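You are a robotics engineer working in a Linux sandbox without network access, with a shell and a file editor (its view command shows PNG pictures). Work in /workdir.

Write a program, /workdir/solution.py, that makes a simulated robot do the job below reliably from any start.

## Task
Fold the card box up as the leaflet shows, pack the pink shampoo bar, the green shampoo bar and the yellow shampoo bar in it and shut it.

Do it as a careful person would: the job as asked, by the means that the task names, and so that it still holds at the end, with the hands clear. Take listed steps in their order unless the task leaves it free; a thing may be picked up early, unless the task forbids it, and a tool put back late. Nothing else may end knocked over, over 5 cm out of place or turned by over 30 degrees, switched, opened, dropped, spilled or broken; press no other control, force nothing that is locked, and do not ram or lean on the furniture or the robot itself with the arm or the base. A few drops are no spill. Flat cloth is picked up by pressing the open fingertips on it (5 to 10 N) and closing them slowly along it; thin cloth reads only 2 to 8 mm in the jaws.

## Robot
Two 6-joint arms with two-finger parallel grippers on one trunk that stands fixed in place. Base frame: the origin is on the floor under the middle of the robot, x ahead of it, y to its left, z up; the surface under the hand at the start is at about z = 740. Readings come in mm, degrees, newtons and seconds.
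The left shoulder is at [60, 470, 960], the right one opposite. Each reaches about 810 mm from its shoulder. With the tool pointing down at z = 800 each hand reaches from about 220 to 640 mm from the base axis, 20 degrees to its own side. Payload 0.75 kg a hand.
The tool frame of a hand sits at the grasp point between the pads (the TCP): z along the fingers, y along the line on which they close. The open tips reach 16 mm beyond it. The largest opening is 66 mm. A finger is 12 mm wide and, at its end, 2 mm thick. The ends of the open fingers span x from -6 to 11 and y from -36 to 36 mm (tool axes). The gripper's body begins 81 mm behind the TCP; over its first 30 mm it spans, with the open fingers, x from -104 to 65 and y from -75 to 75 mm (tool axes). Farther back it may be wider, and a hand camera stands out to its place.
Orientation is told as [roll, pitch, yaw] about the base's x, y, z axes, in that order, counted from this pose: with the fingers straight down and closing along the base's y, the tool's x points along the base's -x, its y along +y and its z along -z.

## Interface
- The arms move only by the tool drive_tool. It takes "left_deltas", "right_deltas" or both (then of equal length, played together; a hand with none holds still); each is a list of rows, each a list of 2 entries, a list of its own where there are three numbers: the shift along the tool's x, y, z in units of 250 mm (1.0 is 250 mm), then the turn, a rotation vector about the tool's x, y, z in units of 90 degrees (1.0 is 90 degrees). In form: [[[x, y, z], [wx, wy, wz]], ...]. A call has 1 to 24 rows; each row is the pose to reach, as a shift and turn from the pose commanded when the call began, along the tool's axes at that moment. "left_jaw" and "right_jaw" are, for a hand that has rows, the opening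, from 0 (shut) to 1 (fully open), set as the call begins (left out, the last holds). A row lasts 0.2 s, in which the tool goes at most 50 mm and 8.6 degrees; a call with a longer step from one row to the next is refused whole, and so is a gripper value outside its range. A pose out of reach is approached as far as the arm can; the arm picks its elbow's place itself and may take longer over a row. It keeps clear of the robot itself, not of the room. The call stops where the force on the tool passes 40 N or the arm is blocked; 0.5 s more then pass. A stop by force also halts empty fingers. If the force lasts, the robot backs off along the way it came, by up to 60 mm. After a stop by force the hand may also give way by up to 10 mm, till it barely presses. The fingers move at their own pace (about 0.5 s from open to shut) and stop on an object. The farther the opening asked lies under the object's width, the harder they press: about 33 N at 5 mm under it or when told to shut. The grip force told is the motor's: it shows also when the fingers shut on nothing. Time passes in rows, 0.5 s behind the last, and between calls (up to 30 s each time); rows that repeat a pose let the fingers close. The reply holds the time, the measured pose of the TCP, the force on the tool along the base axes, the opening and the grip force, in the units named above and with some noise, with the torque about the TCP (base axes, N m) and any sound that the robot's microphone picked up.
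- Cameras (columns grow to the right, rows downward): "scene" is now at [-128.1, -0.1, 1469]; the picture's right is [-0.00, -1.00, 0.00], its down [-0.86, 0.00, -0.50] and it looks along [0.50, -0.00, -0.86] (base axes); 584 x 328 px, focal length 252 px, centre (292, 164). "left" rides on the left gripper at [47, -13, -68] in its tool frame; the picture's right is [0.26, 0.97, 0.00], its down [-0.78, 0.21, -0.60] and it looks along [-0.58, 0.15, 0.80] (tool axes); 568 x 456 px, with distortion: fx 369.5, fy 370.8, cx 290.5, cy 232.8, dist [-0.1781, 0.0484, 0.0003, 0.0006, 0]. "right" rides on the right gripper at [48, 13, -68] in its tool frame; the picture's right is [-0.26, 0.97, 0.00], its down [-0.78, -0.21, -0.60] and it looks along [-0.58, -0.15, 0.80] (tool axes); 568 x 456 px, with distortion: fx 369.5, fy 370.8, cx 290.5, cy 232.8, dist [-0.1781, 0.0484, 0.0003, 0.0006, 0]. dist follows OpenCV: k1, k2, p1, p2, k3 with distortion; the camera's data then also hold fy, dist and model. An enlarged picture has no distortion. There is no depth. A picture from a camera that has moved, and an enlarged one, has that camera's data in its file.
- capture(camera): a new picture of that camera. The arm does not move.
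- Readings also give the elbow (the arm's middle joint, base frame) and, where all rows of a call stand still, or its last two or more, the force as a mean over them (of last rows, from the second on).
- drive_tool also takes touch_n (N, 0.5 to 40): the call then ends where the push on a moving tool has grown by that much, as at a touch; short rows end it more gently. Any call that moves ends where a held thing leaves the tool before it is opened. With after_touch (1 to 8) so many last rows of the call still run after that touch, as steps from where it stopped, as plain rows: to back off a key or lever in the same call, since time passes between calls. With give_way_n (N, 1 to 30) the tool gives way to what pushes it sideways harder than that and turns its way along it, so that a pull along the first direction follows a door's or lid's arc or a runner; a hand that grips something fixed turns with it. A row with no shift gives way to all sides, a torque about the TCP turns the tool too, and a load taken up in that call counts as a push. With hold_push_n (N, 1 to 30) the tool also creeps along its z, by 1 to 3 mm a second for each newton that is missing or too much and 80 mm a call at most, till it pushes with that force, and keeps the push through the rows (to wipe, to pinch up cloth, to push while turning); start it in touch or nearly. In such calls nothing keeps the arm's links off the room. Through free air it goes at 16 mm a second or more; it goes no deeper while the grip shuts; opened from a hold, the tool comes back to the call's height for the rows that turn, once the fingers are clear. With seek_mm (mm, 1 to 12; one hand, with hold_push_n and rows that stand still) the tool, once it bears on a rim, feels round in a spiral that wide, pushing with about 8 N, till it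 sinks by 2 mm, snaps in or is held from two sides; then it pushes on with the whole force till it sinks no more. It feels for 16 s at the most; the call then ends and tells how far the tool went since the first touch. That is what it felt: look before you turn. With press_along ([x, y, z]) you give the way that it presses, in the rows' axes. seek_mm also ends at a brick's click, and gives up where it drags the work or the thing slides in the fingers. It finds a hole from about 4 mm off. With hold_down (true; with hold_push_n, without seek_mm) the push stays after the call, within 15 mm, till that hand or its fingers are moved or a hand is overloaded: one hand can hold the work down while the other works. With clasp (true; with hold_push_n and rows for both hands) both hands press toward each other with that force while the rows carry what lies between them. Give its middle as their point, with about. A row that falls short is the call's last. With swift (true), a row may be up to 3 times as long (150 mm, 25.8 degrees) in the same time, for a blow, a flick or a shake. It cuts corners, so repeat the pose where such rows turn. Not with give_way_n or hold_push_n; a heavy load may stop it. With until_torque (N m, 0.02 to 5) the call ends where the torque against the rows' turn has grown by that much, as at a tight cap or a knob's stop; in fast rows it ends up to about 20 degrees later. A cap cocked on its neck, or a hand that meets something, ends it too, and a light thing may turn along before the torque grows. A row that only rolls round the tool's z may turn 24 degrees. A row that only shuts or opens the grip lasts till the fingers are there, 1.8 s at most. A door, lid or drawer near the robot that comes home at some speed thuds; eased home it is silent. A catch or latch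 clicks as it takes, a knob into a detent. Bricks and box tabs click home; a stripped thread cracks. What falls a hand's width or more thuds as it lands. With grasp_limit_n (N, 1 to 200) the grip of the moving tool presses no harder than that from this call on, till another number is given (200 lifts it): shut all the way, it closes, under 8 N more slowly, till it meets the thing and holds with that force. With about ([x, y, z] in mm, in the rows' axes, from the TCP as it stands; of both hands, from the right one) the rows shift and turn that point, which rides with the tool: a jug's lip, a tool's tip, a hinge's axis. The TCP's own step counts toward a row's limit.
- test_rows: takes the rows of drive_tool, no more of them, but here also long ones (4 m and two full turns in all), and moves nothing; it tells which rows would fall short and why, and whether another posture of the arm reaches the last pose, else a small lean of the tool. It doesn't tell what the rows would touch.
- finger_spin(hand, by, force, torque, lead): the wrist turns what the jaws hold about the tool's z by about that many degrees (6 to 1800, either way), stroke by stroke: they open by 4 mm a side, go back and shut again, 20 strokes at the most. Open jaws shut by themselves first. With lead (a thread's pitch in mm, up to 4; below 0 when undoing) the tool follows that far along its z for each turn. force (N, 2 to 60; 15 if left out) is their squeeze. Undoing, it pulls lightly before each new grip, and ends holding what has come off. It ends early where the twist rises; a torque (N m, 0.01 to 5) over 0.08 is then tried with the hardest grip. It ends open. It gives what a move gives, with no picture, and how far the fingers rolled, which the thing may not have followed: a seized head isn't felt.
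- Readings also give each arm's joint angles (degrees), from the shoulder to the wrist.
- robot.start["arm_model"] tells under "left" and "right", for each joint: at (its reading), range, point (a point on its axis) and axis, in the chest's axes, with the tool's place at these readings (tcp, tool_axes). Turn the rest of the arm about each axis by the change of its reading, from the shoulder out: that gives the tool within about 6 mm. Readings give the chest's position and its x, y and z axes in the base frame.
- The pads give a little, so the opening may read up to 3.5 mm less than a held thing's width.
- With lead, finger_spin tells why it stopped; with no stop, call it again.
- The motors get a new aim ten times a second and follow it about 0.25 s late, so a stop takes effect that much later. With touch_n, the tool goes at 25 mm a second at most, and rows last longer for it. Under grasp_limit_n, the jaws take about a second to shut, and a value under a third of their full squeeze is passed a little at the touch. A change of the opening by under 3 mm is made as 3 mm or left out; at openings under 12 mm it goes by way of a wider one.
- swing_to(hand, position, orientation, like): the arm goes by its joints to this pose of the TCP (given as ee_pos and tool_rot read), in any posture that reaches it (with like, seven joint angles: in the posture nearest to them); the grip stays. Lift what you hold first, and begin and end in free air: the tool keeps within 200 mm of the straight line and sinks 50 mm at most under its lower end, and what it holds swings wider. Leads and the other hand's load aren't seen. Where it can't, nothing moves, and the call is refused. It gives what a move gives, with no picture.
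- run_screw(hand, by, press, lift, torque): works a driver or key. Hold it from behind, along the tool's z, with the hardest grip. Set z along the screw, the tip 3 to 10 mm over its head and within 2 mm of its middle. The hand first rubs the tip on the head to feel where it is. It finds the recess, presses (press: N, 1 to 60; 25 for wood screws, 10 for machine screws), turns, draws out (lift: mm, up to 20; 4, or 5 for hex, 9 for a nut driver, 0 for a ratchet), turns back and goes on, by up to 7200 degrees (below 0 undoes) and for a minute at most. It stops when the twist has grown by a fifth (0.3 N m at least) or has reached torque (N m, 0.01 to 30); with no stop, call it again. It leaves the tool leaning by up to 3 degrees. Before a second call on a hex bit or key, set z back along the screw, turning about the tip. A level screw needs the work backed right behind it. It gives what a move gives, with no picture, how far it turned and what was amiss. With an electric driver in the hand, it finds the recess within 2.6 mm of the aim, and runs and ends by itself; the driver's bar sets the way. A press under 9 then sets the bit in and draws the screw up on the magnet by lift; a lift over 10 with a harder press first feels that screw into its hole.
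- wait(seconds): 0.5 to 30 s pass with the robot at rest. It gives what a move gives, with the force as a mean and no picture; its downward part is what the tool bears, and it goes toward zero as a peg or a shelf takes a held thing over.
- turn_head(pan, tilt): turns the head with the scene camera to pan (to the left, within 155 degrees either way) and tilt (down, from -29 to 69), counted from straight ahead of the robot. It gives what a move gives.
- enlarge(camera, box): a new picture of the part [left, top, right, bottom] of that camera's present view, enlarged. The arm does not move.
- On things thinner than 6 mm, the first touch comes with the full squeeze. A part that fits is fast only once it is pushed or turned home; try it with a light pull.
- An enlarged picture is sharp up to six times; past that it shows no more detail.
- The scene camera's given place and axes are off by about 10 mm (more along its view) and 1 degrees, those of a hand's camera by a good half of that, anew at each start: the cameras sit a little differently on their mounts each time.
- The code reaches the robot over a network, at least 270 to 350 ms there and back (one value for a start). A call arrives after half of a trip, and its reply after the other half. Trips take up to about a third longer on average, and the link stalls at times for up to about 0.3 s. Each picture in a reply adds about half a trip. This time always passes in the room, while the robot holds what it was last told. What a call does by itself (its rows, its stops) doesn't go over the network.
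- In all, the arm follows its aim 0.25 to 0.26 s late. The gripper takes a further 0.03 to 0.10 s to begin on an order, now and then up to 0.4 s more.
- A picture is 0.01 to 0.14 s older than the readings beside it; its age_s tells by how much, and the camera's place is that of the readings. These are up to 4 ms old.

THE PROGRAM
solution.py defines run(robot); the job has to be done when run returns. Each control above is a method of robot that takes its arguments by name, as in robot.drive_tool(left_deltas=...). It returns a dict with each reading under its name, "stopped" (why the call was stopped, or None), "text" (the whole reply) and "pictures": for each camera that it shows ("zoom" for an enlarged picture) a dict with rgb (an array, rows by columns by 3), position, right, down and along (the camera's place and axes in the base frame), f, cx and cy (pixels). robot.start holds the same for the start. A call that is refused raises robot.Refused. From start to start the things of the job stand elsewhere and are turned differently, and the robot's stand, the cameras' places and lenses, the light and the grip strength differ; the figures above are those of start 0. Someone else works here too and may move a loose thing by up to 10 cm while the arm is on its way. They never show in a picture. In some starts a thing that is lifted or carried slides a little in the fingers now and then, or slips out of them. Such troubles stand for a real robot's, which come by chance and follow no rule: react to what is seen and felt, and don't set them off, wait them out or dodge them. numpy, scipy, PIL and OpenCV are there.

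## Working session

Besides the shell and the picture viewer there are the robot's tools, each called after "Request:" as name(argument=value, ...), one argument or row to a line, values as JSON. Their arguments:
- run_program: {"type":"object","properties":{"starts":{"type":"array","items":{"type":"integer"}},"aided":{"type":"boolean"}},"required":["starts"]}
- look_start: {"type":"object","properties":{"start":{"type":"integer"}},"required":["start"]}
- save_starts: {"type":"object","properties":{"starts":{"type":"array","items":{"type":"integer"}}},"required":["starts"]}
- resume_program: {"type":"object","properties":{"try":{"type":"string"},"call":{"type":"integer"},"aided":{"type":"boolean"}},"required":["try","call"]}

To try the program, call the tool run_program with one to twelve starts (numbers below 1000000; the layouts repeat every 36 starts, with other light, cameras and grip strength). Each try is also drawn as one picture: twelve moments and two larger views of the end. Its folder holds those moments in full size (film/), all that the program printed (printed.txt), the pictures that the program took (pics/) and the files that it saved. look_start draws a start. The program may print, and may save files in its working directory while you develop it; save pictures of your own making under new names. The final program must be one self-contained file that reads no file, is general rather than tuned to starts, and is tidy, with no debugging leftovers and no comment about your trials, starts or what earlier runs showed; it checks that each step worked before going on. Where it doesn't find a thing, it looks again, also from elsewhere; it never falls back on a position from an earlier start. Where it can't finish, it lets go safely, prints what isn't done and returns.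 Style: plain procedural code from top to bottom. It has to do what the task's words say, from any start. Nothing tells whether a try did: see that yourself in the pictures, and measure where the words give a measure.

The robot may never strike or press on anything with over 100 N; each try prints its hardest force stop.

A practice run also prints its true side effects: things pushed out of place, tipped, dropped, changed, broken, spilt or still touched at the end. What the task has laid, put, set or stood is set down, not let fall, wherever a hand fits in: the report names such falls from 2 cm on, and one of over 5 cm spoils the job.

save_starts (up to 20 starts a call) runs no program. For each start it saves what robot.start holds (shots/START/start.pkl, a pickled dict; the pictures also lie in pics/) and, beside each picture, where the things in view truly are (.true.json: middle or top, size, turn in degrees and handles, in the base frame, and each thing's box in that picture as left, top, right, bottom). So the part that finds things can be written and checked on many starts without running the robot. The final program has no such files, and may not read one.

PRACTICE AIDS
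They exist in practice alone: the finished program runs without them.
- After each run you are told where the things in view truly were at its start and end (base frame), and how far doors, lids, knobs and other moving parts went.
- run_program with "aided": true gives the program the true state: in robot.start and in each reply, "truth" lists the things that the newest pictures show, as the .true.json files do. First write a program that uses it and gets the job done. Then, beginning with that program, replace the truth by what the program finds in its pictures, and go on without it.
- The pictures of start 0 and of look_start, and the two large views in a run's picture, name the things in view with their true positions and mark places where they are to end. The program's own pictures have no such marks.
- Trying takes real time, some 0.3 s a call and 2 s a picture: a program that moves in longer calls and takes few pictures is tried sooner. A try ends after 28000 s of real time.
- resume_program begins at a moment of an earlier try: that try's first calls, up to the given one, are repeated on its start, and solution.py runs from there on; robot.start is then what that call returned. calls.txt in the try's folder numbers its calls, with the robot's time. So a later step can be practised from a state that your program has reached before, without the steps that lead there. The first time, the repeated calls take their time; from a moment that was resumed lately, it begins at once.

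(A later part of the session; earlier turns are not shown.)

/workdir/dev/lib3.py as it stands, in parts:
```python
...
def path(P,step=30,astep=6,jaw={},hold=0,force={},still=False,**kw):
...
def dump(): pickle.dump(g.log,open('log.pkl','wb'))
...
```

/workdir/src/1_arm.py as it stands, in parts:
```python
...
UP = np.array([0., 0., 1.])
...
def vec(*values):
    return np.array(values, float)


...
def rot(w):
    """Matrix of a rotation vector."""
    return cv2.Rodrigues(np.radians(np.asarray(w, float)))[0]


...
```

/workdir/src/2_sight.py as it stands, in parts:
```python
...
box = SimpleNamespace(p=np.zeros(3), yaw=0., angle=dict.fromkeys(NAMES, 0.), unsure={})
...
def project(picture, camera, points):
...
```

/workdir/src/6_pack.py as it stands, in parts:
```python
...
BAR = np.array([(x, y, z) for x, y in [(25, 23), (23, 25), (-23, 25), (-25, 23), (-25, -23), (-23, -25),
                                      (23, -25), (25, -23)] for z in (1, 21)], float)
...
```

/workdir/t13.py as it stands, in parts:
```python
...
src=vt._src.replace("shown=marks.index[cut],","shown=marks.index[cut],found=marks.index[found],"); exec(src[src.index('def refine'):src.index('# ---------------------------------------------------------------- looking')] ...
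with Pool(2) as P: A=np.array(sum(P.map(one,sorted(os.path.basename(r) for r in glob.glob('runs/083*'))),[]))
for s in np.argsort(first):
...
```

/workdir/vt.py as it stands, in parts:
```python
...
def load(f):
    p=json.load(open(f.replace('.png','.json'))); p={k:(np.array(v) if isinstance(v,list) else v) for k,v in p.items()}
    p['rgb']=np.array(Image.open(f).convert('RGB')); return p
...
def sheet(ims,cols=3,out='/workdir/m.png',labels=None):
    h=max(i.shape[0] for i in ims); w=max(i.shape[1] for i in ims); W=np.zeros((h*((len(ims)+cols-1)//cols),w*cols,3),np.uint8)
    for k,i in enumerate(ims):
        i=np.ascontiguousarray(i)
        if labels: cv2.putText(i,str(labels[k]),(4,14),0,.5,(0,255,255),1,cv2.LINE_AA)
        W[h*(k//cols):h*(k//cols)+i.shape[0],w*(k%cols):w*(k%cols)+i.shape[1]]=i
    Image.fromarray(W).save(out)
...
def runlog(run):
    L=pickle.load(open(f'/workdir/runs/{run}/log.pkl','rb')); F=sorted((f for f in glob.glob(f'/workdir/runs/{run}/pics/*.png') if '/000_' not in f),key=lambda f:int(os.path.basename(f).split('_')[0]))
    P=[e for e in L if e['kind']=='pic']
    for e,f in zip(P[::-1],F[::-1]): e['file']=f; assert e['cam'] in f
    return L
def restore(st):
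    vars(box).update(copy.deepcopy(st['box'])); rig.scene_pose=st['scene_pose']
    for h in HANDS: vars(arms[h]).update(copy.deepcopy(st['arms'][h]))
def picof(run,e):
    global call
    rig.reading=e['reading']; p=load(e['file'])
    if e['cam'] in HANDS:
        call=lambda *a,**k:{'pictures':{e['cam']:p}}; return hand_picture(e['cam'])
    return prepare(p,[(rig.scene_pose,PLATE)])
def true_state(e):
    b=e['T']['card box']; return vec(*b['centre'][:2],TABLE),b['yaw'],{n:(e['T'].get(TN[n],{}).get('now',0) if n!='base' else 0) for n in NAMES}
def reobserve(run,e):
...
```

```bash
cd /workdir; export OMP_NUM_THREADS=1 OPENBLAS_NUM_THREADS=1; grep -A40 "STEP 11" runs/084_start8/dbg.txt | cut -c1-200| head -30; python3 mv.py 084_start8 681 730 B L P w+ w- box; cat runs/084_start8/calls.txt | sed -n 686,694p | cut -c1-250
```

```text
681 1521s ==== STEP 11 shut the lid
682 1521s OBS head ok -4 -3 -0.5 at 341,-57,180
682 1521s > pin_front
684 1528s OBS left ok -4 1 -0.1 at 341,-57,180
691 1545s    STOP stopped in row 4 (right hand): the force on the tool passed its limit at 42 N (the readings are from after the
691 1545s TROUBLE the right hand was stopped: stopped in row 4 (right hand): the force on the tool passed its limit at 42 N (the readings are from after the stop); the commanded pose is now the measur
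691 1545s > let_go
699 1562s ==== STEP 11 shut the lid
700 1562s OBS head ok -4 -2 -0.2 at 341,-57,180 B 78/42 L 82/26 P 65/-27
700 1562s > pin_front
702 1569s OBS left ok -5 -2 0.0 at 341,-57,180 T 82/87 I 97/92 B 78/42 L 82/26
728 1624s OBS head FAIL -3 56 0.0 at 342,1,180 B 78/nan? L 82/52? P 65/-67?
729 1624s OBS head ok -5 -3 0.1 at 342,1,180 B 61/nan? L 22/52? P 60/-67?
731 1631s OBS right FAIL -5 -3 0.1 at 342,1,180 T 82/87 I 97/92 B 61/50? L 22/57? P 60/-67?
733 1636s OBS right FAIL -4 16 9.1 at 343,20,171 T 82/87 I 97/92 B 61/51? L 22/58? P 60/-63?
734 1642s TROUBLE the lid does not stay shut ['shut_lid:1736']
734 1642s > let_go
736 1645s ==== STEP 11 shut the lid
737 1645s OBS head FAIL 30 2 -8.9 at 377,6,189 L 22/53 P 60/-63
738 1645s OBS head ok -5 0 -0.6 at 377,6,189 L 22/53 P 60/-63
738 1645s > pin_front
740 1651s OBS left ok -6 0 -0.8 at 377,6,189 T 82/87 I 97/92 B 61/49 L 22/53 P 60/-63
748 1669s    STOP stopped in row 3 (right hand): the force on the tool passed its limit at 45 N (the readings are from after the
748 1669s TROUBLE the right hand was stopped: stopped in row 3 (right hand): the force on the tool passed its limit at 45 N (the readings are from after the stop); the commanded pose is now the measur
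748 1669s > let_go
757 1686s ==== STEP 11 shut the lid
758 1686s OBS head FAIL 10 128 -2.8 at 374,135,191 T 82/72 I 97/107 B 61/nan? L 22/nan? P 60/nan?
759 1686s OBS head ok -6 2 -0.9 at 374,135,191 T 82/72 I 97/107 B 30/nan? L 61/nan? P 62/nan?
762 1696s OBS right FAIL -13 2 5.1 at 367,134,185 T 82/72 I 97/107 B 30/30? L 61/71? P 62/-102?
764 1702s OBS right FAIL -60 15 31.1 at 319,139,159 T 82/72 I 97/107 B 30/36? L 61/78? P 62/-106?
683 l glance:863       tip  106 -102 146.2 err  -3   2 -2.7 w 66.0 f  0 B 34 L nan P 49 w+ 99 w- nan box 4 3 0 t0
685 l pin_front:1421   tip   -5  -63 114.1 err  -5   2  0.8 w  9.4 f  0 B 34 L -2 P nan w+ nan w- nan box 4 -1 0 t0
686 l pin_front:1422   tip   -4  -65  56.3 err  -4  -1 -1.9 w  9.4 f  0 B 34 L -2 P nan w+ nan w- nan box 4 -1 0 t0
687 l pin_front:1423   tip   -4  -65  53.3 err  -4   0  2.0 w  7.9 f  0 B 34 L -2 P nan w+ nan w- nan box 4 -1 0 t0
688 r shut_lid:1712    tip   -1  269 198.8 err  -1  -1 -2.4 w 66.0 f  0 B 34 L nan P 49 w+ nan w- nan box 4 -1 0 t0
689 r shut_lid:1713    tip   -2  190  77.4 err  -2   1 -1.7 w 66.0 f  0 B nan L -2 P 49 w+ 99 w- 94 box 4 -1 0 t0
690 r shut_lid:1714    tip   -2  -14 142.5 err  -2  -7  6.8 w 66.0 f  0 B nan L 60 P -2 w+ 99 w- 94 box 4 0 0 t0
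692 l let_go:1758      tip  -11  -56  68.7 err  -7   7 14.4 w 23.1 f  0 B nan L 46 P -30 w+ 98 w- 93 box 4 0 0 t0
693 l let_go:1759      tip  -12  -83 152.0 err  -8   5 23.3 w 23.1 f  0 B 86 L 46 P -30 w+ 98 w- 93 box 4 0 0 t0
695 l let_go:1761      tip   36 -528 276.4 err   1  -0  2.4 w 66.0 f  0 B 86 L 46 P -29 w+ 98 w- 93 box 4 0 0 t0
696 r let_go:1758      tip   -6  -24 188.0 err  -4  -8 24.5 w 19.9 f  0 B 85 L 46 P -27 w+ 98 w- 93 box 4 -1 0 t0
697 r let_go:1759      tip    1    5 257.6 err   2  -6 22.6 w 19.9 f  0 B 42 L 26 P -27 w+ 98 w- 93 box 4 -1 0 t0
699 r let_go:1761      tip   35  413 275.4 err   1   1  1.4 w 66.0 f  0 B 42 L 26 P -27 w+ 98 w- 93 box 4 -1 0 t0
701 l glance:863       tip  110 -104 146.1 err   0  -0 -2.8 w 66.0 f  0 B 42 L 26 P nan w+ 98 w- nan box 4 2 0 t0
703 l pin_front:1421   tip    1  -65 112.4 err   1  -0 -0.9 w  9.4 f  0 B 42 L 26 P nan w+ nan w- nan box 5 2 -0 t0
704 l pin_front:1422   tip    0  -67  56.5 err   0  -2 -1.6 w  9.4 f  0 B 42 L 26 P nan w+ nan w- nan box 5 2 -0 t0
705 l pin_front:1423   tip   -1  -67  52.5 err  -1  -2  1.3 w  7.9 f  0 B 42 L 26 P nan w+ nan w- nan box 5 2 -0 t0
706 r shut_lid:1712    tip   -0  271 199.0 err  -0   1 -2.3 w 66.0 f  0 B 42 L nan P -27 w+ nan w- nan box 5 2 -0 t0
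707 r shut_lid:1713    tip   -2  107 162.9 err  -2   2 -2.4 w 66.0 f  0 B nan L 35 P -27 w+ 98 w- 93 box 5 2 -0 t0
708 r shut_lid:1714    tip    0  -10 136.1 err   0  -3  0.5 w 65.8 f  0 B nan L 56 P -37 w+ 98 w- 93 box 5 2 -0 t0
709 r shut_lid:1716    tip    3   -1 135.3 err   3 -19 22.7 w  1.9 f 32 B nan L 62 P -98 w+ 98 w- 92 box 7 17 -0 t0
710 r shut_lid:1717    tip    1   -4  86.6 err   1  -5  2.2 w  1.9 f 33 B nan L 78 P -117 w+ 96 w- 93 box 4 48 -0 t0
711 l shut_lid:1719    tip   15  -66  32.1 err  15  -1 -17.9 w  9.4 f  0 B nan L 78 P -117 w+ 96 w- 93 box 4 49 -0 t0
712 r shut_lid:1721    tip    0   -6  80.1 err   0  -4  2.1 w  1.9 f 33 B nan L 81 P -119 w+ 96 w- 93 box 4 49 -0 t0
713 r shut_lid:1721    tip    0   -8  70.6 err   0  -3  0.4 w  1.9 f 33 B nan L 85 P -122 w+ 96 w- 93 box 4 49 -0 t0
714 r shut_lid:1721    tip   -0   -9  63.7 err  -0  -2 -0.9 w  2.1 f 33 B nan L 88 P -124 w+ 96 w- 93 box 4 50 -0 t0
715 l shut_lid:1724    tip   13  -65  32.1 err  13  -2 -19.2 w 13.3 f  0 B nan L 88 P -124 w+ 96 w- 93 box 4 50 -0 t0
716 l shut_lid:1724    tip   14  -63  33.7 err  14  -1 -19.2 w 17.4 f  0 B nan L 88 P -124 w+ 96 w- 93 box 4 50 -0 t0
717 l shut_lid:1724    tip   14  -62  35.9 err  14  -2 -19.0 w 22.3 f  0 B nan L 88 P -124 w+ 96 w- 93 box 4 50 -0 t0
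718 l shut_lid:1727    tip    4  -75  30.1 err   4  -7 -17.6 w  0.0 f 23 B nan L 88 P -124 w+ 96 w- 93 box 4 50 -0 t0
719 l unpin_front:1430 tip    1 -148  95.9 err   1  -0  0.8 w  0.0 f 23 B nan L 88 P -124 w+ 96 w- 93 box 4 50 -0 t0
720 l shut_lid:1729    tip   -9 -139 207.3 err   4  -2 -2.9 w  0.0 f 23 B nan L 88 P -124 w+ 96 w- 93 box 4 50 -0 t0
721 l shut_lid:1729    tip   37 -525 275.0 err   2   1  1.0 w 66.0 f  0 B nan L 88 P -125 w+ 96 w- 93 box 4 50 -0 t0
722 r shut_lid:1730    tip    0   -9  44.5 err   0  -1 -3.5 w  2.2 f 33 B nan L 95 P -132 w+ 96 w- 93 box 4 50 -0 t0
723 r shut_lid:1732    tip   -1  -12  59.2 err  -2  -2  4.5 w  2.2 f 33 B nan L 86 P -126 w+ 96 w- 93 box 3 49 -0 t0
724 r shut_lid:1732    tip   -1  -12  89.9 err   1  -0  0.8 w  1.8 f 33 B nan L 74 P -117 w+ 96 w- 93 box 3 41 -0 t0
725 r shut_lid:1732    tip   -1  -12 166.5 err  -0   1 -3.4 w  1.8 f 33 B 60 L 52 P -68 w+ 96 w- 93 box 3 -56 -0 t0
726 r shut_lid:1733    tip   36  415 275.2 err   1   0  1.2 w 66.0 f  0 B nan L 52 P -67 w+ 96 w- nan box 3 -56 -0 t0
730 r glance:863       tip   24  108 152.5 err  -4  -1  0.4 w 66.0 f  0 B 50 L 57 P -67 w+ 96 w- 93 box 5 3 -0 t0
686 1532.3 s drive_tool
687 1534.5 s drive_tool
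688 1536.8 s drive_tool
689 1539.1 s drive_tool
690 1543.1 s drive_tool
691 1544.8 s drive_tool
692 1546.3 s drive_tool
693 1548.0 s drive_tool
694 1549.0 s swing_to
```

```bash
cd /workdir; export OMP_NUM_THREADS=1 OPENBLAS_NUM_THREADS=1; python3 mv.py 084_start7 776 806 B L P w+ w- box; cat t16.py; ls runs/084_start7 runs/084_start7/film
```

```text
778 l glance:863       tip  110 -105 146.4 err   0  -1 -2.4 w 66.0 f  0 B 35 L nan P 55 w+ 94 w- nan box 1 0 -1 t0
780 l pin_front:1421   tip   -1  -64 114.7 err  -1   0  1.4 w  9.0 f  0 B 35 L -1 P nan w+ nan w- nan box 2 -2 -1 t0
781 l pin_front:1422   tip   -1  -67  57.2 err  -1  -2 -1.0 w  9.0 f  0 B 35 L -1 P nan w+ nan w- nan box 2 -2 -1 t0
782 l pin_front:1423   tip   -2  -67  51.4 err  -2  -2  0.2 w  7.8 f  0 B 35 L -1 P nan w+ nan w- nan box 2 -1 -1 t0
783 r shut_lid:1712    tip    0  272 201.1 err   0   1 -0.1 w 66.0 f  0 B 35 L nan P 55 w+ nan w- nan box 2 -1 -1 t0
784 r shut_lid:1713    tip    0  190  77.3 err   0  -0 -0.9 w 66.0 f  0 B nan L -1 P 79 w+ 94 w- 95 box 1 -2 0 t0
785 r shut_lid:1714    tip   -0   -9 136.2 err  -0  -2  0.7 w 65.9 f  0 B nan L 39 P 71 w+ 94 w- 95 box 1 -1 0 t0
786 r shut_lid:1716    tip    2   17 111.4 err   2  -2 -0.5 w  0.0 f 24 B 90 L 40 P 71 w+ 94 w- 95 box 1 -1 0 t0
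787 r shut_lid:1717    tip    0    0  84.7 err   0  -1  0.4 w  0.0 f 24 B 91 L 61 P 70 w+ 94 w- 95 box 1 -1 0 t0
788 l shut_lid:1719    tip   -2  -65  49.7 err  -2  -2 -0.5 w  7.5 f  0 B 91 L 61 P 95 w+ 94 w- 95 box 1 -1 0 t0
789 r shut_lid:1721    tip   -0   -1  83.3 err  -0   1  5.3 w  0.0 f 24 B 91 L 62 P 93 w+ 94 w- 95 box 1 -1 0 t0
790 r shut_lid:1721    tip   -1   -5  68.9 err  -1  -0 -1.2 w  0.0 f 24 B 91 L 74 P 105 w+ 94 w- 95 box 1 -1 0 t0
791 r shut_lid:1721    tip   -1   -7  63.2 err  -1  -0 -1.4 w  0.0 f 24 B 90 L 78 P 106 w+ 94 w- 95 box 1 -1 0 t0
792 l shut_lid:1724    tip   -3  -65  51.2 err  -3  -2 -0.4 w 11.2 f  0 B 91 L 78 P 113 w+ 94 w- 95 box 1 -1 0 t0
793 l shut_lid:1724    tip   -3  -65  52.7 err  -3  -3 -0.4 w 14.3 f  0 B 91 L 78 P 118 w+ 94 w- 95 box 1 -1 0 t0
794 l shut_lid:1724    tip   -3  -64  54.2 err  -3  -4 -1.0 w 18.5 f  0 B 90 L 77 P 122 w+ 94 w- 95 box 1 -2 0 t0
795 l shut_lid:1727    tip    2  -66  48.5 err   2   2  0.5 w  0.0 f 23 B 90 L 82 P 95 w+ 94 w- 95 box 1 -0 0 t0
796 l unpin_front:1430 tip   -1 -148  95.0 err  -1  -0  0.0 w  0.0 f 24 B 89 L 82 P 94 w+ 94 w- 95 box 1 -1 0 t0
797 l shut_lid:1729    tip  -10 -139 209.4 err   2  -2 -1.7 w  0.0 f 24 B 89 L 82 P 95 w+ 94 w- 95 box 1 -1 0 t0
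798 l shut_lid:1729    tip   34 -533 276.2 err   0  -1  2.2 w 66.0 f  0 B 89 L 82 P 95 w+ 94 w- 95 box 1 -1 0 t0
799 r shut_lid:1730    tip   -1   -7  44.6 err  -1   1 -3.4 w  0.0 f 24 B 89 L 94 P 86 w+ 94 w- 95 box 1 -1 0 t0
800 r shut_lid:1732    tip   -1   -9  56.1 err  -1  -1  1.4 w  0.0 f 24 B 87 L 94 P 86 w+ 94 w- 95 box 1 -1 0 t0
801 r shut_lid:1732    tip   -3   -9  88.0 err  -2  -0  1.9 w  0.0 f 24 B 87 L 94 P 86 w+ 94 w- 95 box 1 -1 0 t0
802 r shut_lid:1732    tip   -2  -10 169.0 err   1  -1  1.0 w  0.0 f 24 B 87 L 94 P 86 w+ 94 w- 95 box 1 -1 0 t0
803 r shut_lid:1733    tip   30  407 277.0 err   0  -0  3.0 w 66.0 f  0 B 87 L nan P nan w+ nan w- nan box 1 -1 0 t0
from vt import *
L=pickle.load(open(glob.glob(f'runs/{sys.argv[1]}*')[0]+'/log.pkl','rb')); a,b=map(int,sys.argv[2:4])
for e in L:
    if e['kind']=='move' and a<=e['n']<=b: print(e['n'],e['who'],'q',e['q'].round(),'F',e['F'],'push',np.round(e['push']))
runs/084_start7:
calls.txt
dbg.txt
film
film.png
log.pkl
pics
printed.txt
solution.py

runs/084_start7/film:
00_0s.png
01_50s.png
02_101s.png
03_169s.png
04_272s.png
05_427s.png
06_671s.png
07_830s.png
08_1023s.png
09_1259s.png
10_1552s.png
11_1867s.png
```

```bash
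cd /workdir; export OMP_NUM_THREADS=1 OPENBLAS_NUM_THREADS=1; cat vt.py | head -40; cat > p1.py <<'E'
"p1.py RUN: true bar places in the true box frame after each placing"
from vt import *
for r in sorted(glob.glob(f'runs/{sys.argv[1]}*')):
    L=pickle.load(open(r+'/log.pkl','rb')); print(r); last=None; placed=False
    for e in L:
        if e['kind']!='move': continue
        if e['who'].startswith('place_bar'): placed=True
        elif placed and e['w']>56 and e['bars'] and e['box']:
            B=rot(UP*e['box']['yaw']); s='  %d'%e['n']
            for t in e['bars']:
                d=(vec(*t['centre'])-e['box']['centre'])@B
                if abs(d[0])<100 and abs(d[1])<75: s+=' | u %.1f v %.1f z %.0f yaw %.0f t %s'%(d[0],d[1],t['centre'][2],(t['yaw']-e['box']['yaw']+45)%90-45,t.get('tilt'))
            print(s); placed=False
E
python3 p1.py 084; python3 p1.py 083
```

```text
"dev helpers: load the source parts into one namespace, load pictures, draw fits"
import json,pickle,glob,sys,time,os,re
import numpy as np
from PIL import Image
_src=''.join(open(f).read() for f in sorted(glob.glob('/workdir/src/[0-9]_*.py')))
exec(compile(_src,'src','exec'),globals())
warnings.simplefilter('ignore'); np.set_printoptions(precision=1,suppress=True,linewidth=200)
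def load(f):
    p=json.load(open(f.replace('.png','.json'))); p={k:(np.array(v) if isinstance(v,list) else v) for k,v in p.items()}
    p['rgb']=np.array(Image.open(f).convert('RGB')); return p
def draw(p,fit=None,eye=None,angle=None,k=1):
    im=cv2.resize(p['rgb'],None,fx=k,fy=k,interpolation=cv2.INTER_CUBIC); im=np.uint8(np.clip(im*(190/np.percentile(im,97)),0,255))
    m=fit.marks if fit else visible_marks(p,eye,angle,MARKS.kind>=0)
    for i,q in enumerate(m.pixel):
        c=(0,0,255) if not fit else (0,255,0) if m.index[i] in fit.matched else (255,0,0) if m.index[i] in fit.shown else (0,120,255)
        cv2.circle(im,(int((q[0]+.5)*k*16-8),int((q[1]+.5)*k*16-8)),16,c,-1,cv2.LINE_AA,4)
    return im
def sheet(ims,cols=3,out='/workdir/m.png',labels=None):
    h=max(i.shape[0] for i in ims); w=max(i.shape[1] for i in ims); W=np.zeros((h*((len(ims)+cols-1)//cols),w*cols,3),np.uint8)
    for k,i in enumerate(ims):
        i=np.ascontiguousarray(i)
        if labels: cv2.putText(i,str(labels[k]),(4,14),0,.5,(0,255,255),1,cv2.LINE_AA)
        W[h*(k//cols):h*(k//cols)+i.shape[0],w*(k%cols):w*(k%cols)+i.shape[1]]=i
    Image.fromarray(W).save(out)
TN={'front':'front wall','top':'wall top','inner':'inner wall','back':'back wall','lid':'lid','flap':'lid flap'}
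for s,n in ((1,'right'),(-1,'left')):
    TN.update({('side',s):n+' side',('wing',s):n+' lid wing',('front ear',s):n+' front ear',('back ear',s):n+' back ear'})
import copy
def runlog(run):
    L=pickle.load(open(f'/workdir/runs/{run}/log.pkl','rb')); F=sorted((f for f in glob.glob(f'/workdir/runs/{run}/pics/*.png') if '/000_' not in f),key=lambda f:int(os.path.basename(f).split('_')[0]))
    P=[e for e in L if e['kind']=='pic']
    for e,f in zip(P[::-1],F[::-1]): e['file']=f; assert e['cam'] in f
    return L
def restore(st):
    vars(box).update(copy.deepcopy(st['box'])); rig.scene_pose=st['scene_pose']
    for h in HANDS: vars(arms[h]).update(copy.deepcopy(st['arms'][h]))
def picof(run,e):
    global call
    rig.reading=e['reading']; p=load(e['file'])
    if e['cam'] in HANDS:
runs/084_start1
  666 | u 54.0 v -4.0 z 754 yaw 1 t 0
  694 | u 54.0 v -4.0 z 754 yaw 1 t 0 | u -3.0 v -2.0 z 754 yaw 0 t 0
  722 | u 54.0 v -4.0 z 754 yaw 1 t 0 | u -3.0 v -2.0 z 754 yaw 0 t 0 | u -64.0 v -2.0 z 754 yaw 0 t 0
  740 | u 54.0 v -4.0 z 754 yaw 1 t 0 | u -2.0 v -2.0 z 754 yaw -1 t 0 | u -58.0 v 1.0 z 754 yaw 4 t 0
runs/084_start15
  697 | u 55.0 v -2.0 z 754 yaw 0 t 0
  725 | u 55.0 v -2.0 z 754 yaw 0 t 0 | u -2.0 v -0.0 z 754 yaw 0 t 0
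  743 | u 55.0 v -2.0 z 754 yaw 0 t 0 | u 0.0 v 0.0 z 754 yaw 0 t 0
  926 | u 58.0 v -2.0 z 754 yaw 1 t 0 | u 0.0 v 0.0 z 754 yaw 0 t 0
  988 | u 58.1 v -4.0 z 754 yaw 1 t 0 | u 0.0 v 0.0 z 754 yaw 0 t 0 | u -64.0 v 1.9 z 754 yaw -1 t 0
  1019 | u 58.1 v -4.0 z 754 yaw 1 t 0 | u 5.0 v 0.1 z 754 yaw -1 t 0 | u -60.0 v -0.0 z 754 yaw 1 t 0
runs/084_start17
  690 | u 57.0 v -2.0 z 754 yaw 1 t 0
runs/084_start28
  700 | u 54.0 v -1.0 z 754 yaw 0 t 0
  718 | u 56.0 v -4.0 z 754 yaw 1 t 0
  746 | u 56.0 v -4.0 z 754 yaw 1 t 0 | u 0.0 v 0.0 z 754 yaw 1 t 0
  764 | u 56.0 v -4.0 z 754 yaw 1 t 0 | u 1.0 v -3.0 z 754 yaw 2 t 0
  795 | u 57.0 v -4.0 z 754 yaw 2 t 0 | u 0.0 v 0.0 z 754 yaw 1 t 0
  824 | u 57.1 v -4.0 z 754 yaw 2 t 0 | u 0.0 v 0.0 z 754 yaw 1 t 0 | u -70.1 v 3.8 z 754 yaw 0 t 0
  899 | u 57.1 v -7.0 z 754 yaw 2 t 0 | u 6.0 v 0.1 z 754 yaw 0 t 0 | u -65.1 v 2.9 z 754 yaw 0 t 0
runs/084_start31
  630 | u 57.1 v -4.0 z 754 yaw 0 t 0
  657 | u 57.1 v -4.0 z 754 yaw 0 t 0 | u 2.1 v -3.0 z 754 yaw 0 t 0
runs/084_start33
  640 | u 59.0 v -2.0 z 754 yaw 0 t 0
  793 | u 3.0 v -2.0 z 754 yaw 0 t 0 | u 59.0 v -2.0 z 754 yaw 0 t 0
  821 | u -57.0 v 3.0 z 754 yaw -1 t 0 | u 3.0 v -2.0 z 754 yaw 0 t 0 | u 59.0 v -2.0 z 754 yaw 0 t 0
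  839 | u -60.0 v 1.0 z 754 yaw 1 t 0 | u 8.0 v -2.0 z 754 yaw -2 t 0 | u 59.0 v -2.0 z 754 yaw 0 t 0
runs/084_start7
  646 | u 57.0 v -2.0 z 754 yaw 1 t 0
  697 | u -3.0 v -2.1 z 754 yaw 1 t 0 | u 57.0 v -2.0 z 754 yaw 1 t 0
  725 | u -67.0 v -1.2 z 754 yaw 1 t 0 | u -2.0 v -2.0 z 754 yaw 0 t 0 | u 57.0 v -2.0 z 754 yaw 1 t 0
  743 | u -63.0 v -1.1 z 754 yaw 2 t 0 | u -1.0 v -2.0 z 754 yaw 1 t 0 | u 57.0 v -2.0 z 754 yaw 1 t 0
  761 | u -61.0 v 0.9 z 754 yaw 2 t 0 | u 2.0 v -2.0 z 754 yaw 2 t 0 | u 57.0 v -2.0 z 754 yaw 1 t 0
runs/084_start8
  590 | u 59.0 v -2.0 z 754 yaw 0 t 0
  617 | u 59.0 v -2.0 z 754 yaw 0 t 0 | u 2.0 v -2.0 z 754 yaw 0 t 0
  645 | u 59.0 v -2.0 z 754 yaw 0 t 0 | u 2.0 v -2.0 z 754 yaw 0 t 0 | u -57.0 v -1.0 z 754 yaw -1 t 0
runs/083_start0
  728 | u 60.0 v -2.0 z 754 yaw 1 t 0
  753 | u 1.0 v -1.0 z 754 yaw -1 t 0 | u 60.0 v -3.0 z 754 yaw 0 t 0
  778 | u -59.0 v 1.0 z 754 yaw -1 t 0 | u 1.0 v -1.0 z 754 yaw -1 t 0 | u 60.0 v -3.0 z 754 yaw 0 t 0
runs/083_start12
  727 | u 58.0 v -2.0 z 754 yaw 0 t 0
  868 | u 2.0 v -1.0 z 754 yaw 1 t 0 | u 58.0 v -2.0 z 754 yaw 0 t 0
  893 | u -52.0 v 2.1 z 754 yaw 0 t 0 | u 2.0 v -1.0 z 754 yaw 1 t 0 | u 58.0 v -2.0 z 754 yaw 0 t 0
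runs/083_start15
runs/083_start22
  670 | u 59.0 v 0.0 z 754 yaw -1 t 0
  698 | u -2.9 v -3.1 z 754 yaw 0 t 0 | u 59.0 v 0.0 z 754 yaw -1 t 0
  723 | u -54.0 v -0.9 z 754 yaw -1 t 0 | u -2.9 v -3.1 z 754 yaw 0 t 0 | u 59.0 v 0.0 z 754 yaw -1 t 0
```

```bash
cd /workdir; export OMP_NUM_THREADS=1 OPENBLAS_NUM_THREADS=1; for x in "28 812 825" "7 713 726" "1 710 723" "15 976 989"; do set -- $x; echo "-- $x"; python3 mv.py 084_start$1 $2 $3 bar box; awk -v a=$2 -v b=$3 '$1>=a && $1<=b && /BAR/' runs/084_start$1/dbg.txt | cut -c1-120; done
```

```text
-- 28 812 825
812 l take_bar:1618    tip -123 -193  77.5 err   1  -1  2.1 w 66.1 f  0 box -6 5 -0 t0 bar-tip [-43.  13. -58.] tilt 0
813 l take_bar:1619    tip -160 -184  18.8 err   0   2  2.8 w 66.1 f  0 box -6 5 -0 t0 bar-tip [-6.  4.  0.] tilt 0
815 l take_bar:1623    tip -163 -183  20.1 err  -2   3  4.0 w 49.4 f 13 box -6 5 -0 t0 bar-tip [-5.  5. -0.] tilt 0
816 l place_bar:1635   tip -141 -189  46.1 err   1  -0  0.2 w 49.4 f 13 box -6 5 -0 t0 bar-tip [-5.  5. -1.] tilt 1
817 l place_bar:1639   tip  -56 -117  47.2 err   1   3  1.2 w 49.4 f 12 box -6 5 -0 t0 bar-tip [-5.  5. -1.] tilt 0
818 l place_bar:1640   tip  -56 -118  63.4 err   1   2  0.4 w 49.4 f 12 box -6 5 -0 t0 bar-tip [-5.  4. -1.] tilt 1
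819 l place_bar:1643   tip  -54    2  64.8 err   3   2  1.8 w 49.4 f 12 box -6 5 -0 t0 bar-tip [-4.  5. -2.] tilt 1
820 l place_bar:1644   tip  -54    4  42.2 err   3   4  3.1 w 49.4 f 12 box -6 5 -0 t0 bar-tip [-4.  4. -1.] tilt 0
822 l place_bar:1650   tip  -75    6  29.4 err  -2   5 18.4 w 49.4 f 12 box -9 6 -1 t0 bar-tip [-3.  4. -1.] tilt 1
824 l let_go:1758      tip  -80   12  48.1 err  -2   2  9.5 w 66.1 f  0 box -9 6 -1 t0 bar-tip [  1.  -0. -34.] tilt 0
825 l let_go:1759      tip  -60   10 133.3 err  -0   1 15.3 w 66.1 f  0 box -9 6 -1 t0 bar-tip [ -19.    2. -119.] tilt 0
814 1803s BAR left yellow at 519,126,750 e0.7 off [-10.   7.   3.] 1 tilt 0
821 1814s BAR left yellow at 403,-57,774 e1.7 off [-17.  12.   4.] 6 tilt 0
-- 7 713 726
714 l take_bar:1618    tip -191 -124  82.9 err  -2  -2  2.9 w 66.0 f  0 box 1 0 -1 t0 bar-tip [-27.  -0. -64.] tilt 0
715 l take_bar:1619    tip -219 -124  19.5 err  -2   0  3.4 w 66.0 f  0 box 1 0 -1 t0 bar-tip [ 1.  0. -0.] tilt 0
717 l take_bar:1623    tip -220 -123  19.9 err  -3   1  3.8 w 49.3 f 16 box 1 0 -1 t0 bar-tip [ 3.  0. -1.] tilt 0
718 l place_bar:1635   tip -203 -124  43.2 err   0  -0 -2.7 w 49.3 f 16 box 1 0 -1 t0 bar-tip [ 3. -0. -1.] tilt 1
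719 l place_bar:1639   tip  -56 -120  44.3 err   1   0 -1.7 w 49.3 f 16 box 1 0 -1 t0 bar-tip [ 2. -1. -1.] tilt 1
720 l place_bar:1640   tip  -55 -121  62.3 err   2  -0 -0.7 w 49.3 f 16 box 1 0 -1 t0 bar-tip [ 3. -0. -1.] tilt 1
721 l place_bar:1643   tip  -55    0  64.3 err   2   0  1.3 w 49.3 f 16 box 1 0 -1 t0 bar-tip [ 3. -1. -1.] tilt 1
722 l place_bar:1644   tip  -54   -1  34.7 err   3  -1 -4.3 w 49.3 f 16 box 1 0 -1 t0 bar-tip [ 2. -1. -1.] tilt 1
724 l place_bar:1650   tip  -68    1  15.1 err  -3   1  4.1 w 49.3 f 16 box 1 0 -1 t0 bar-tip [ 3. -1. -1.] tilt 0
725 l pack_bar:1675    tip  -68    1  11.3 err  -3   1  0.3 w 60.3 f  0 box 1 0 -1 t0 bar-tip [ 2. -1.  3.] tilt 0
726 l pack_bar:1676    tip  -67    1 101.2 err   0  -0 -0.1 w 60.3 f  0 box 1 0 -1 t0 bar-tip [  2.  -1. -87.] tilt 0
713 1611s BAR left pink at 559,63,748 e0.6 off [-1.  0.  0.] 1 tilt 0
716 1615s BAR left pink at 557,63,751 e0.8 off [-2.  0.  3.] 1 tilt 0
723 1626s BAR left pink at 390,-57,766 e0.8 off [-3.  0.  4.] 1 tilt 1
-- 1 710 723
711 l take_bar:1618    tip    6 -170  79.8 err   0  -1 -0.2 w 66.0 f  0 box -2 -1 -0 t0 bar-tip [-27.  10. -61.] tilt 0
712 l take_bar:1619    tip  -19 -153  17.2 err   0   2  1.2 w 66.0 f  0 box -2 -1 -0 t0 bar-tip [-2. -6.  2.] tilt 0
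714 l take_bar:1623    tip  -22 -152  17.9 err  -2   3  1.8 w 49.4 f 12 box -2 -1 -0 t0 bar-tip [ 0. -6.  1.] tilt 0
715 l place_bar:1635   tip   -7 -162  45.2 err   0  -1 -0.8 w 49.4 f 12 box -2 -1 -0 t0 bar-tip [-0. -5.  2.] tilt 0
716 l place_bar:1639   tip  -57 -121  46.3 err   0  -1  0.3 w 49.4 f 12 box -2 -1 -0 t0 bar-tip [ 1. -4.  1.] tilt 0
717 l place_bar:1640   tip  -57 -119  62.2 err  -0   1 -0.8 w 49.4 f 13 box -2 -1 -0 t0 bar-tip [ 1. -3.  2.] tilt 0
718 l place_bar:1643   tip  -56    0  64.5 err   2   0  1.5 w 49.4 f 12 box -2 -1 -0 t0 bar-tip [-0. -3.  1.] tilt 0
719 l place_bar:1644   tip  -54    0  36.6 err   3   0 -2.4 w 49.4 f 13 box -2 -1 -0 t0 bar-tip [ 1. -3.  0.] tilt 0
721 l place_bar:1650   tip  -65    0  13.1 err  -0   0  2.1 w 49.4 f 12 box -2 -1 -0 t0 bar-tip [ 0. -3.  1.] tilt 0
722 l pack_bar:1675    tip  -65    1   7.2 err  -0   1 -3.8 w 60.4 f  0 box -2 -1 -0 t0 bar-tip [-0. -3.  7.] tilt 0
723 l pack_bar:1676    tip  -65   -0  96.9 err  -0  -1 -0.2 w 60.4 f  0 box -2 -1 -0 t0 bar-tip [ -0.  -2. -83.] tilt 0
710 1619s BAR left yellow at 361,93,748 e0.7 off [-1. -4.  0.] 1 tilt 0
713 1623s BAR left yellow at 359,95,749 e0.6 off [-3. -3.  1.] 1 tilt 0
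720 1634s BAR left yellow at 391,-61,768 e0.6 off [-4. -3.  3.] 1 tilt 0
-- 15 976 989
977 l take_bar:1618    tip -169 -246  76.2 err  -1  -1 -1.6 w 65.9 f  0 box 0 4 -1 t0 bar-tip [-33.   0. -57.] tilt 0
978 l take_bar:1619    tip -201 -249  16.7 err  -1   2  0.7 w 65.9 f  0 box 0 4 -1 t0 bar-tip [-0.  3.  2.] tilt 0
980 l take_bar:1623    tip -202 -249  17.3 err  -3   2  1.3 w 49.4 f 13 box 0 4 -1 t0 bar-tip [0. 5. 2.] tilt 0
981 l place_bar:1635   tip -184 -248  44.0 err   0   0 -2.0 w 49.4 f 12 box 0 4 -1 t0 bar-tip [0. 5. 2.] tilt 1
982 l place_bar:1639   tip  -56 -121  43.4 err   1  -1 -2.6 w 49.4 f 12 box 0 4 -1 t0 bar-tip [1. 3. 1.] tilt 1
983 l place_bar:1640   tip  -56 -121  60.4 err   1  -1 -2.6 w 49.4 f 12 box 0 4 -1 t0 bar-tip [1. 3. 1.] tilt 1
984 l place_bar:1643   tip  -56    0  63.4 err   1   0  0.4 w 49.4 f 12 box 0 4 -1 t0 bar-tip [3. 4. 1.] tilt 1
985 l place_bar:1644   tip  -55    0  38.5 err   2   0 -0.4 w 49.4 f 12 box 0 4 -1 t0 bar-tip [2. 4. 1.] tilt 1
987 l place_bar:1650   tip  -65    2  13.1 err  -1   2  2.1 w 49.4 f 12 box 0 4 -1 t0 bar-tip [2. 3. 1.] tilt 0
988 l pack_bar:1675    tip  -66    4  12.9 err  -2   4  1.8 w 60.5 f  0 box 0 4 -1 t0 bar-tip [2. 3. 1.] tilt 0
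989 l pack_bar:1676    tip  -66    5 103.0 err  -0   1  0.1 w 60.5 f  0 box 0 4 -1 t0 bar-tip [  2.   3. -89.] tilt 0
976 2076s BAR left yellow at 554,191,748 e0.7 off [-2.  5.  0.] 3 tilt 0
979 2079s BAR left yellow at 553,191,748 e1.0 off [-3.  5.  1.] 2 tilt 0
986 2090s BAR left yellow at 403,-58,770 e1.2 off [-3.  4.  4.] 1 tilt 1
```

```bash
cd /workdir; export OMP_NUM_THREADS=1 OPENBLAS_NUM_THREADS=1; cat b1.py b2.py; grep -n "BAR" runs/084_start28/dbg.txt | tail -22 | cut -c1-120; grep "BAR head" runs/084_start{17,33,15}/dbg.txt | awk 'NR%4==0' | cut -c1-140 | head -30
```

```text
"b1.py RUN:n ..: repeat bar searches and draw"
import vt
from vt import *
ims=[]; lab=[]
for a in sys.argv[1:]:
    r,n=a.split(':'); run=os.path.basename(glob.glob(f'runs/{r}*')[0]); e=[e for e in runlog(run) if e['kind']=='pic' and e['n']==int(n)][0]
    restore(e['state']); vars(job).update(e['state']['job']); q=picof(run,e)
    im=np.uint8(np.clip(q['rgb']*(190/np.percentile(q['rgb'],97)),0,255)); s=a
    for camera,colour,foot in e['find']:
        m=hue_mask(q,colour); cs,_=cv2.findContours(m,cv2.RETR_LIST,cv2.CHAIN_APPROX_NONE); cv2.drawContours(im,cs,-1,(0,0,255),1)
        cs,_=cv2.findContours(np.uint8(q['layers'][...,2]>0),cv2.RETR_LIST,cv2.CHAIN_APPROX_NONE); cv2.drawContours(im,cs,-1,(255,255,0),1)
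        b=find_bar(q,camera,colour,foot)
        if b:
            cv2.polylines(im,[cv2.convexHull(np.int32(project(q,camera,b.p+BAR@rot(UP*b.yaw).T)))],True,(255,0,0),1); s+=' e%.1f'%b.error
    ims.append(im); lab.append(s)
sheet(ims,3,labels=lab)
"b2.py RUN: all bar searches against truth"
from vt import *
for run in sorted(os.path.basename(r) for r in glob.glob(f'runs/{sys.argv[1]}*')):
    out=[]
    for e in runlog(run):
        if e['kind']=='pic' and 'find' in e:
            restore(e['state']); vars(job).update(e['state']['job']); q=picof(run,e)
            for camera,colour,foot in e['find']:
                b=find_bar(q,camera,colour,foot); s='%d%s%s'%(e['n'],e['cam'][0],colour[0])
                if b and e['bars']:
                    t=min(e['bars'],key=lambda t:np.linalg.norm(b.p-t['centre'])); s+=' %.0f,%.0f,%.0f e%.1f'%(*(b.p-t['centre'])[:2],(b.yaw-t['yaw']+45)%90-45,b.error)
                out.append(s)
    print(run,' | '.join(out[:32]))
242:977 2134s BAR left yellow
243:981 2143s BAR head yellow at 432,-66,743 e0.8 off [-5.  5.  0.] 1 tilt 0
245:985 2152s BAR left yellow
249:993 2166s BAR head pink at 314,-54,743 e1.8 off [-0.  5.  0.] 0 tilt 0
251:997 2175s BAR left pink at 316,-53,743 e1.7 off [1. 7. 0.] -3 tilt 0
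252:1001 2184s BAR head green at 364,-63,743 e1.4 off [-1.  5.  0.] 1 tilt 0
254:1005 2193s BAR left green at 372,-60,743 e1.5 off [7. 7. 0.] -4 tilt 0
255:1009 2202s BAR head yellow at 431,-66,743 e0.9 off [-5.  5.  0.] 1 tilt 0
257:1013 2211s BAR left yellow
258:1017 2221s BAR head yellow at 431,-66,743 e0.8 off [-5.  5.  0.] 1 tilt 0
260:1021 2230s BAR left yellow
261:1025 2239s BAR head yellow at 431,-67,743 e0.9 off [-5.  5.  0.] 1 tilt 0
263:1029 2248s BAR left yellow
264:1033 2258s BAR head yellow at 431,-66,743 e0.9 off [-5.  5.  0.] 1 tilt 0
266:1037 2267s BAR left yellow
267:1041 2276s BAR head yellow at 431,-66,743 e0.8 off [-6.  5.  0.] 1 tilt 0
269:1045 2285s BAR left yellow
270:1049 2294s BAR head yellow at 431,-66,743 e0.9 off [-5.  5.  0.] 1 tilt 0
272:1053 2303s BAR left yellow
273:1057 2313s BAR head yellow at 432,-67,743 e0.7 off [-5.  5.  0.] 0 tilt 0
275:1061 2321s BAR left yellow at 432,-65,743 e0.4 off [-4.  6.  0.] 0 tilt 0
279:1064 2326s BAR left yellow at 455,-62,744 e0.8 off [18.  9.  2.] -39 tilt 0
runs/084_start17/dbg.txt:672 1562s BAR head pink at 602,317,748 e1.2 off [2. 9. 0.] 3 tilt 0
runs/084_start17/dbg.txt:694 1598s BAR head yellow at 291,-53,743 e2.3 off [11.  4.  0.] -0 tilt 0
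runs/084_start17/dbg.txt:730 1675s BAR head yellow at 289,-49,743 e2.3 off [11.  3.  0.] 1 tilt 0
runs/084_start17/dbg.txt:765 1750s BAR head yellow at 289,-49,743 e2.2 off [11.  3.  0.] 1 tilt 0
runs/084_start17/dbg.txt:797 1820s BAR head yellow at 289,-49,743 e2.2 off [11.  3.  0.] 1 tilt 0
runs/084_start17/dbg.txt:832 1895s BAR head yellow at 289,-49,743 e2.2 off [11.  3.  0.] 1 tilt 0
runs/084_start17/dbg.txt:868 1971s BAR head yellow at 289,-49,743 e2.3 off [11.  3.  0.] 1 tilt 0
runs/084_start17/dbg.txt:900 2042s BAR head yellow at 289,-49,743 e2.2 off [11.  3.  0.] 1 tilt 0
runs/084_start33/dbg.txt: 60  114s BAR head green at 561,134,740 e0.5 off [13. -1. -8.] 0 tilt 0
runs/084_start33/dbg.txt:624 1417s BAR head yellow at 463,125,748 e2.1 off [ 4. -1.  0.] 1 tilt 0
runs/084_start33/dbg.txt:660 1488s BAR head yellow at 289,-53,743 e2.5 off [10. -0.  0.] 0 tilt 0
runs/084_start33/dbg.txt:695 1563s BAR head yellow at 288,-53,743 e2.3 off [ 8. -0.  0.] -1 tilt 0
runs/084_start33/dbg.txt:727 1634s BAR head yellow at 290,-53,743 e2.4 off [10. -0.  0.] 1 tilt 0
runs/084_start33/dbg.txt:762 1709s BAR head yellow at 289,-52,743 e2.3 off [10.  0.  0.] 1 tilt 0
runs/084_start33/dbg.txt:806 1799s BAR head pink at 643,142,748 e1.3 off [ 6. -4.  0.] -6 tilt 0
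runs/084_start33/dbg.txt:853 1886s BAR head green at 340,-53,743 e1.7 off [ 9. -0.  0.] 1 tilt 0
runs/084_start15/dbg.txt: 60  109s BAR head yellow at 562,194,740 e2.3 off [ 6.  8. -8.] 7 tilt 0
runs/084_start15/dbg.txt:682 1531s BAR head pink at 375,176,748 e1.0 off [-2.  4.  0.] -1 tilt 0
runs/084_start15/dbg.txt:748 1654s BAR head green at 356,-60,743 e1.7 off [3. 3. 0.] 1 tilt 0
runs/084_start15/dbg.txt:800 1754s BAR head green at 357,-59,743 e1.5 off [4. 3. 0.] 1 tilt 0
runs/084_start15/dbg.txt:844 1838s BAR head yellow at 554,191,748 e2.5 off [-2.  5.  0.] 7 tilt 0
runs/084_start15/dbg.txt:888 1913s BAR head yellow at 554,191,748 e2.4 off [-2.  6.  0.] 6 tilt 0
runs/084_start15/dbg.txt:944 2011s BAR head pink at 299,-55,743 e1.6 off [5. 2. 0.] 0 tilt 0
runs/084_start15/dbg.txt:993 2105s BAR head yellow at 416,-62,743 e1.0 off [-0.  4.  0.] 3 tilt 0
runs/084_start15/dbg.txt:1045 2205s BAR head pink at 299,-55,743 e1.7 off [4. 3. 0.] 1 tilt 0
```

```bash
cd /workdir; export OMP_NUM_THREADS=1 OPENBLAS_NUM_THREADS=1; python3 b1.py 084_start28:821 084_start28:981 084_start28:985 084_start17:694 084_start15:844 084_start28:1005
```

```text
(no output)
```

View /workdir/m.png

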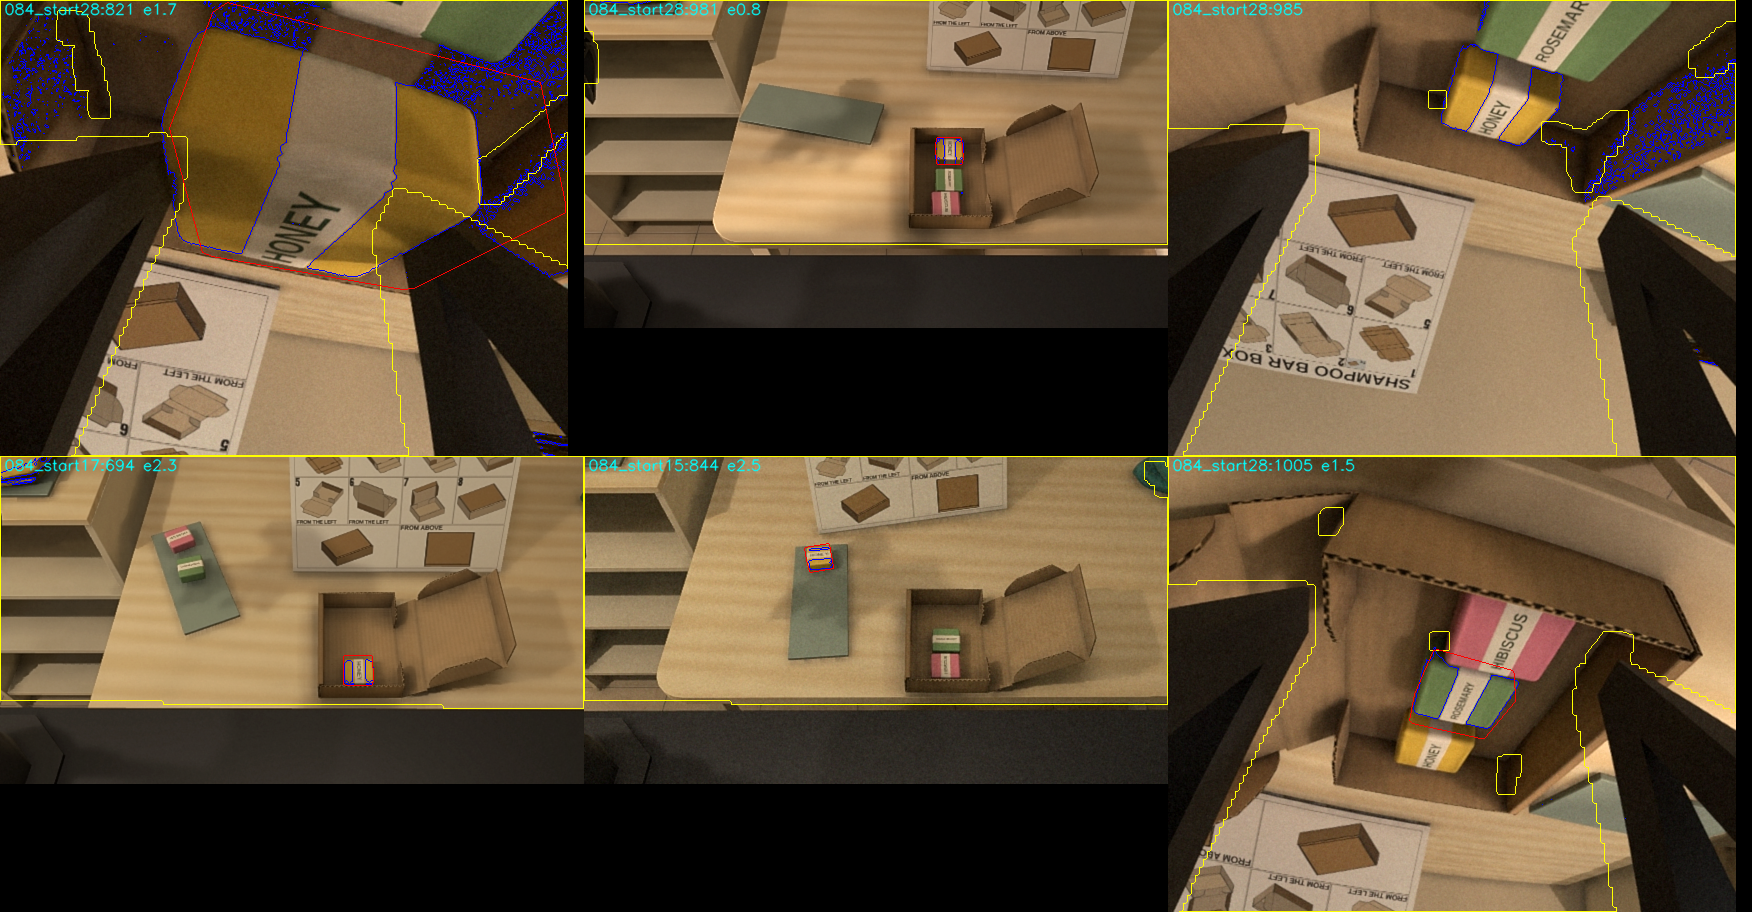

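```bash
cd /workdir; export OMP_NUM_THREADS=1 OPENBLAS_NUM_THREADS=1; cat > h1.py <<'E'
"hue statistics of yellow vs. other"
from vt import *
S={}
for run in sorted(os.path.basename(r) for r in glob.glob('runs/084*')+glob.glob('runs/083*')):
    try: L=runlog(run)
    except Exception as ex: print(run,ex); continue
    es=[e for e in L if e['kind']=='pic' and 'find' in e and e['find'][0][1]=='yellow' and e['bars']]
    for e in es[:3]+es[3::3][:5]:
        try:
            restore(e['state']); vars(job).update(e['state']['job']); q=picof(run,e)
        except Exception as ex: print(run,repr(ex)); break
        camera=e['find'][0][0]; light=q['layers'][...,0]-np.percentile(q['layers'][...,0],80)
        X=np.dstack([q['hue'],light]); off=box.p[:2]-e['T']['card box']['centre'][:2] if 'card box' in e['T'] else 0
        best=None; allm=np.zeros(light.shape,np.uint8)
        for t in e['bars']:
            c=vec(*t['centre']); c[:2]+=off; m=np.zeros(light.shape,np.uint8); big=m.copy()
            for mm,k in ((m,.8),(big,1.5)):
                px=project(q,camera,c+(BAR-(0,0,11))@rot(UP*t['yaw']).T*k)
                if (px>-1e3).all(): cv2.fillConvexPoly(mm,cv2.convexHull(np.int32(px)),1)
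            y=(m>0)&(X[...,1]>.3)&(X[...,0]<.2)&(light>-1.6)
            if best is None or y.sum()>best[0].sum(): best=(y,big)
        y,big=best; o=(big==0)&(X[...,1]>.15)&(light>-1.6)&(q['layers'][...,2]>0)
        r=np.random.default_rng(0)
        for name,mm in (('y',y),('o',o)):
            v=X[mm]
            if len(v): S.setdefault((run,e['cam']=='zoom',name),[]).append(v[r.integers(0,len(v),600)])
pickle.dump(S,open('/tmp/hue.pkl','wb'))
ims=[];lab=[]
for run in sorted({k[0] for k in S}):
    for head in (0,1):
        im=np.full((260,400,3),255,np.uint8)
        for name,c in (('o',(120,60,0)),('y',(0,0,255))):
            for v in S.get((run,head,name),[]):
                for a,b,l in v:
                    x,yy=int((a+.2)*300),int(250-b*230)
                    if 0<=x<200 and 0<=yy<260: im[yy,x]=c
                    x=int(200+(l+1.7)*95)
                    if 200<=x<400 and 0<=yy<260: im[yy,x]=c
        for a in (0,.1,.2): cv2.line(im,(int((a+.2)*300),250),(int((a+.2)*300),259),(0,0,0))
        for b in (.2,.4,.6,.8): cv2.line(im,(0,int(250-b*230)),(8,int(250-b*230)),(0,0,0))
        ims.append(im); lab.append(run[4:]+' head'*head)
sheet(ims,4,labels=lab)
E
python3 h1.py
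```

```text
(no output)
```

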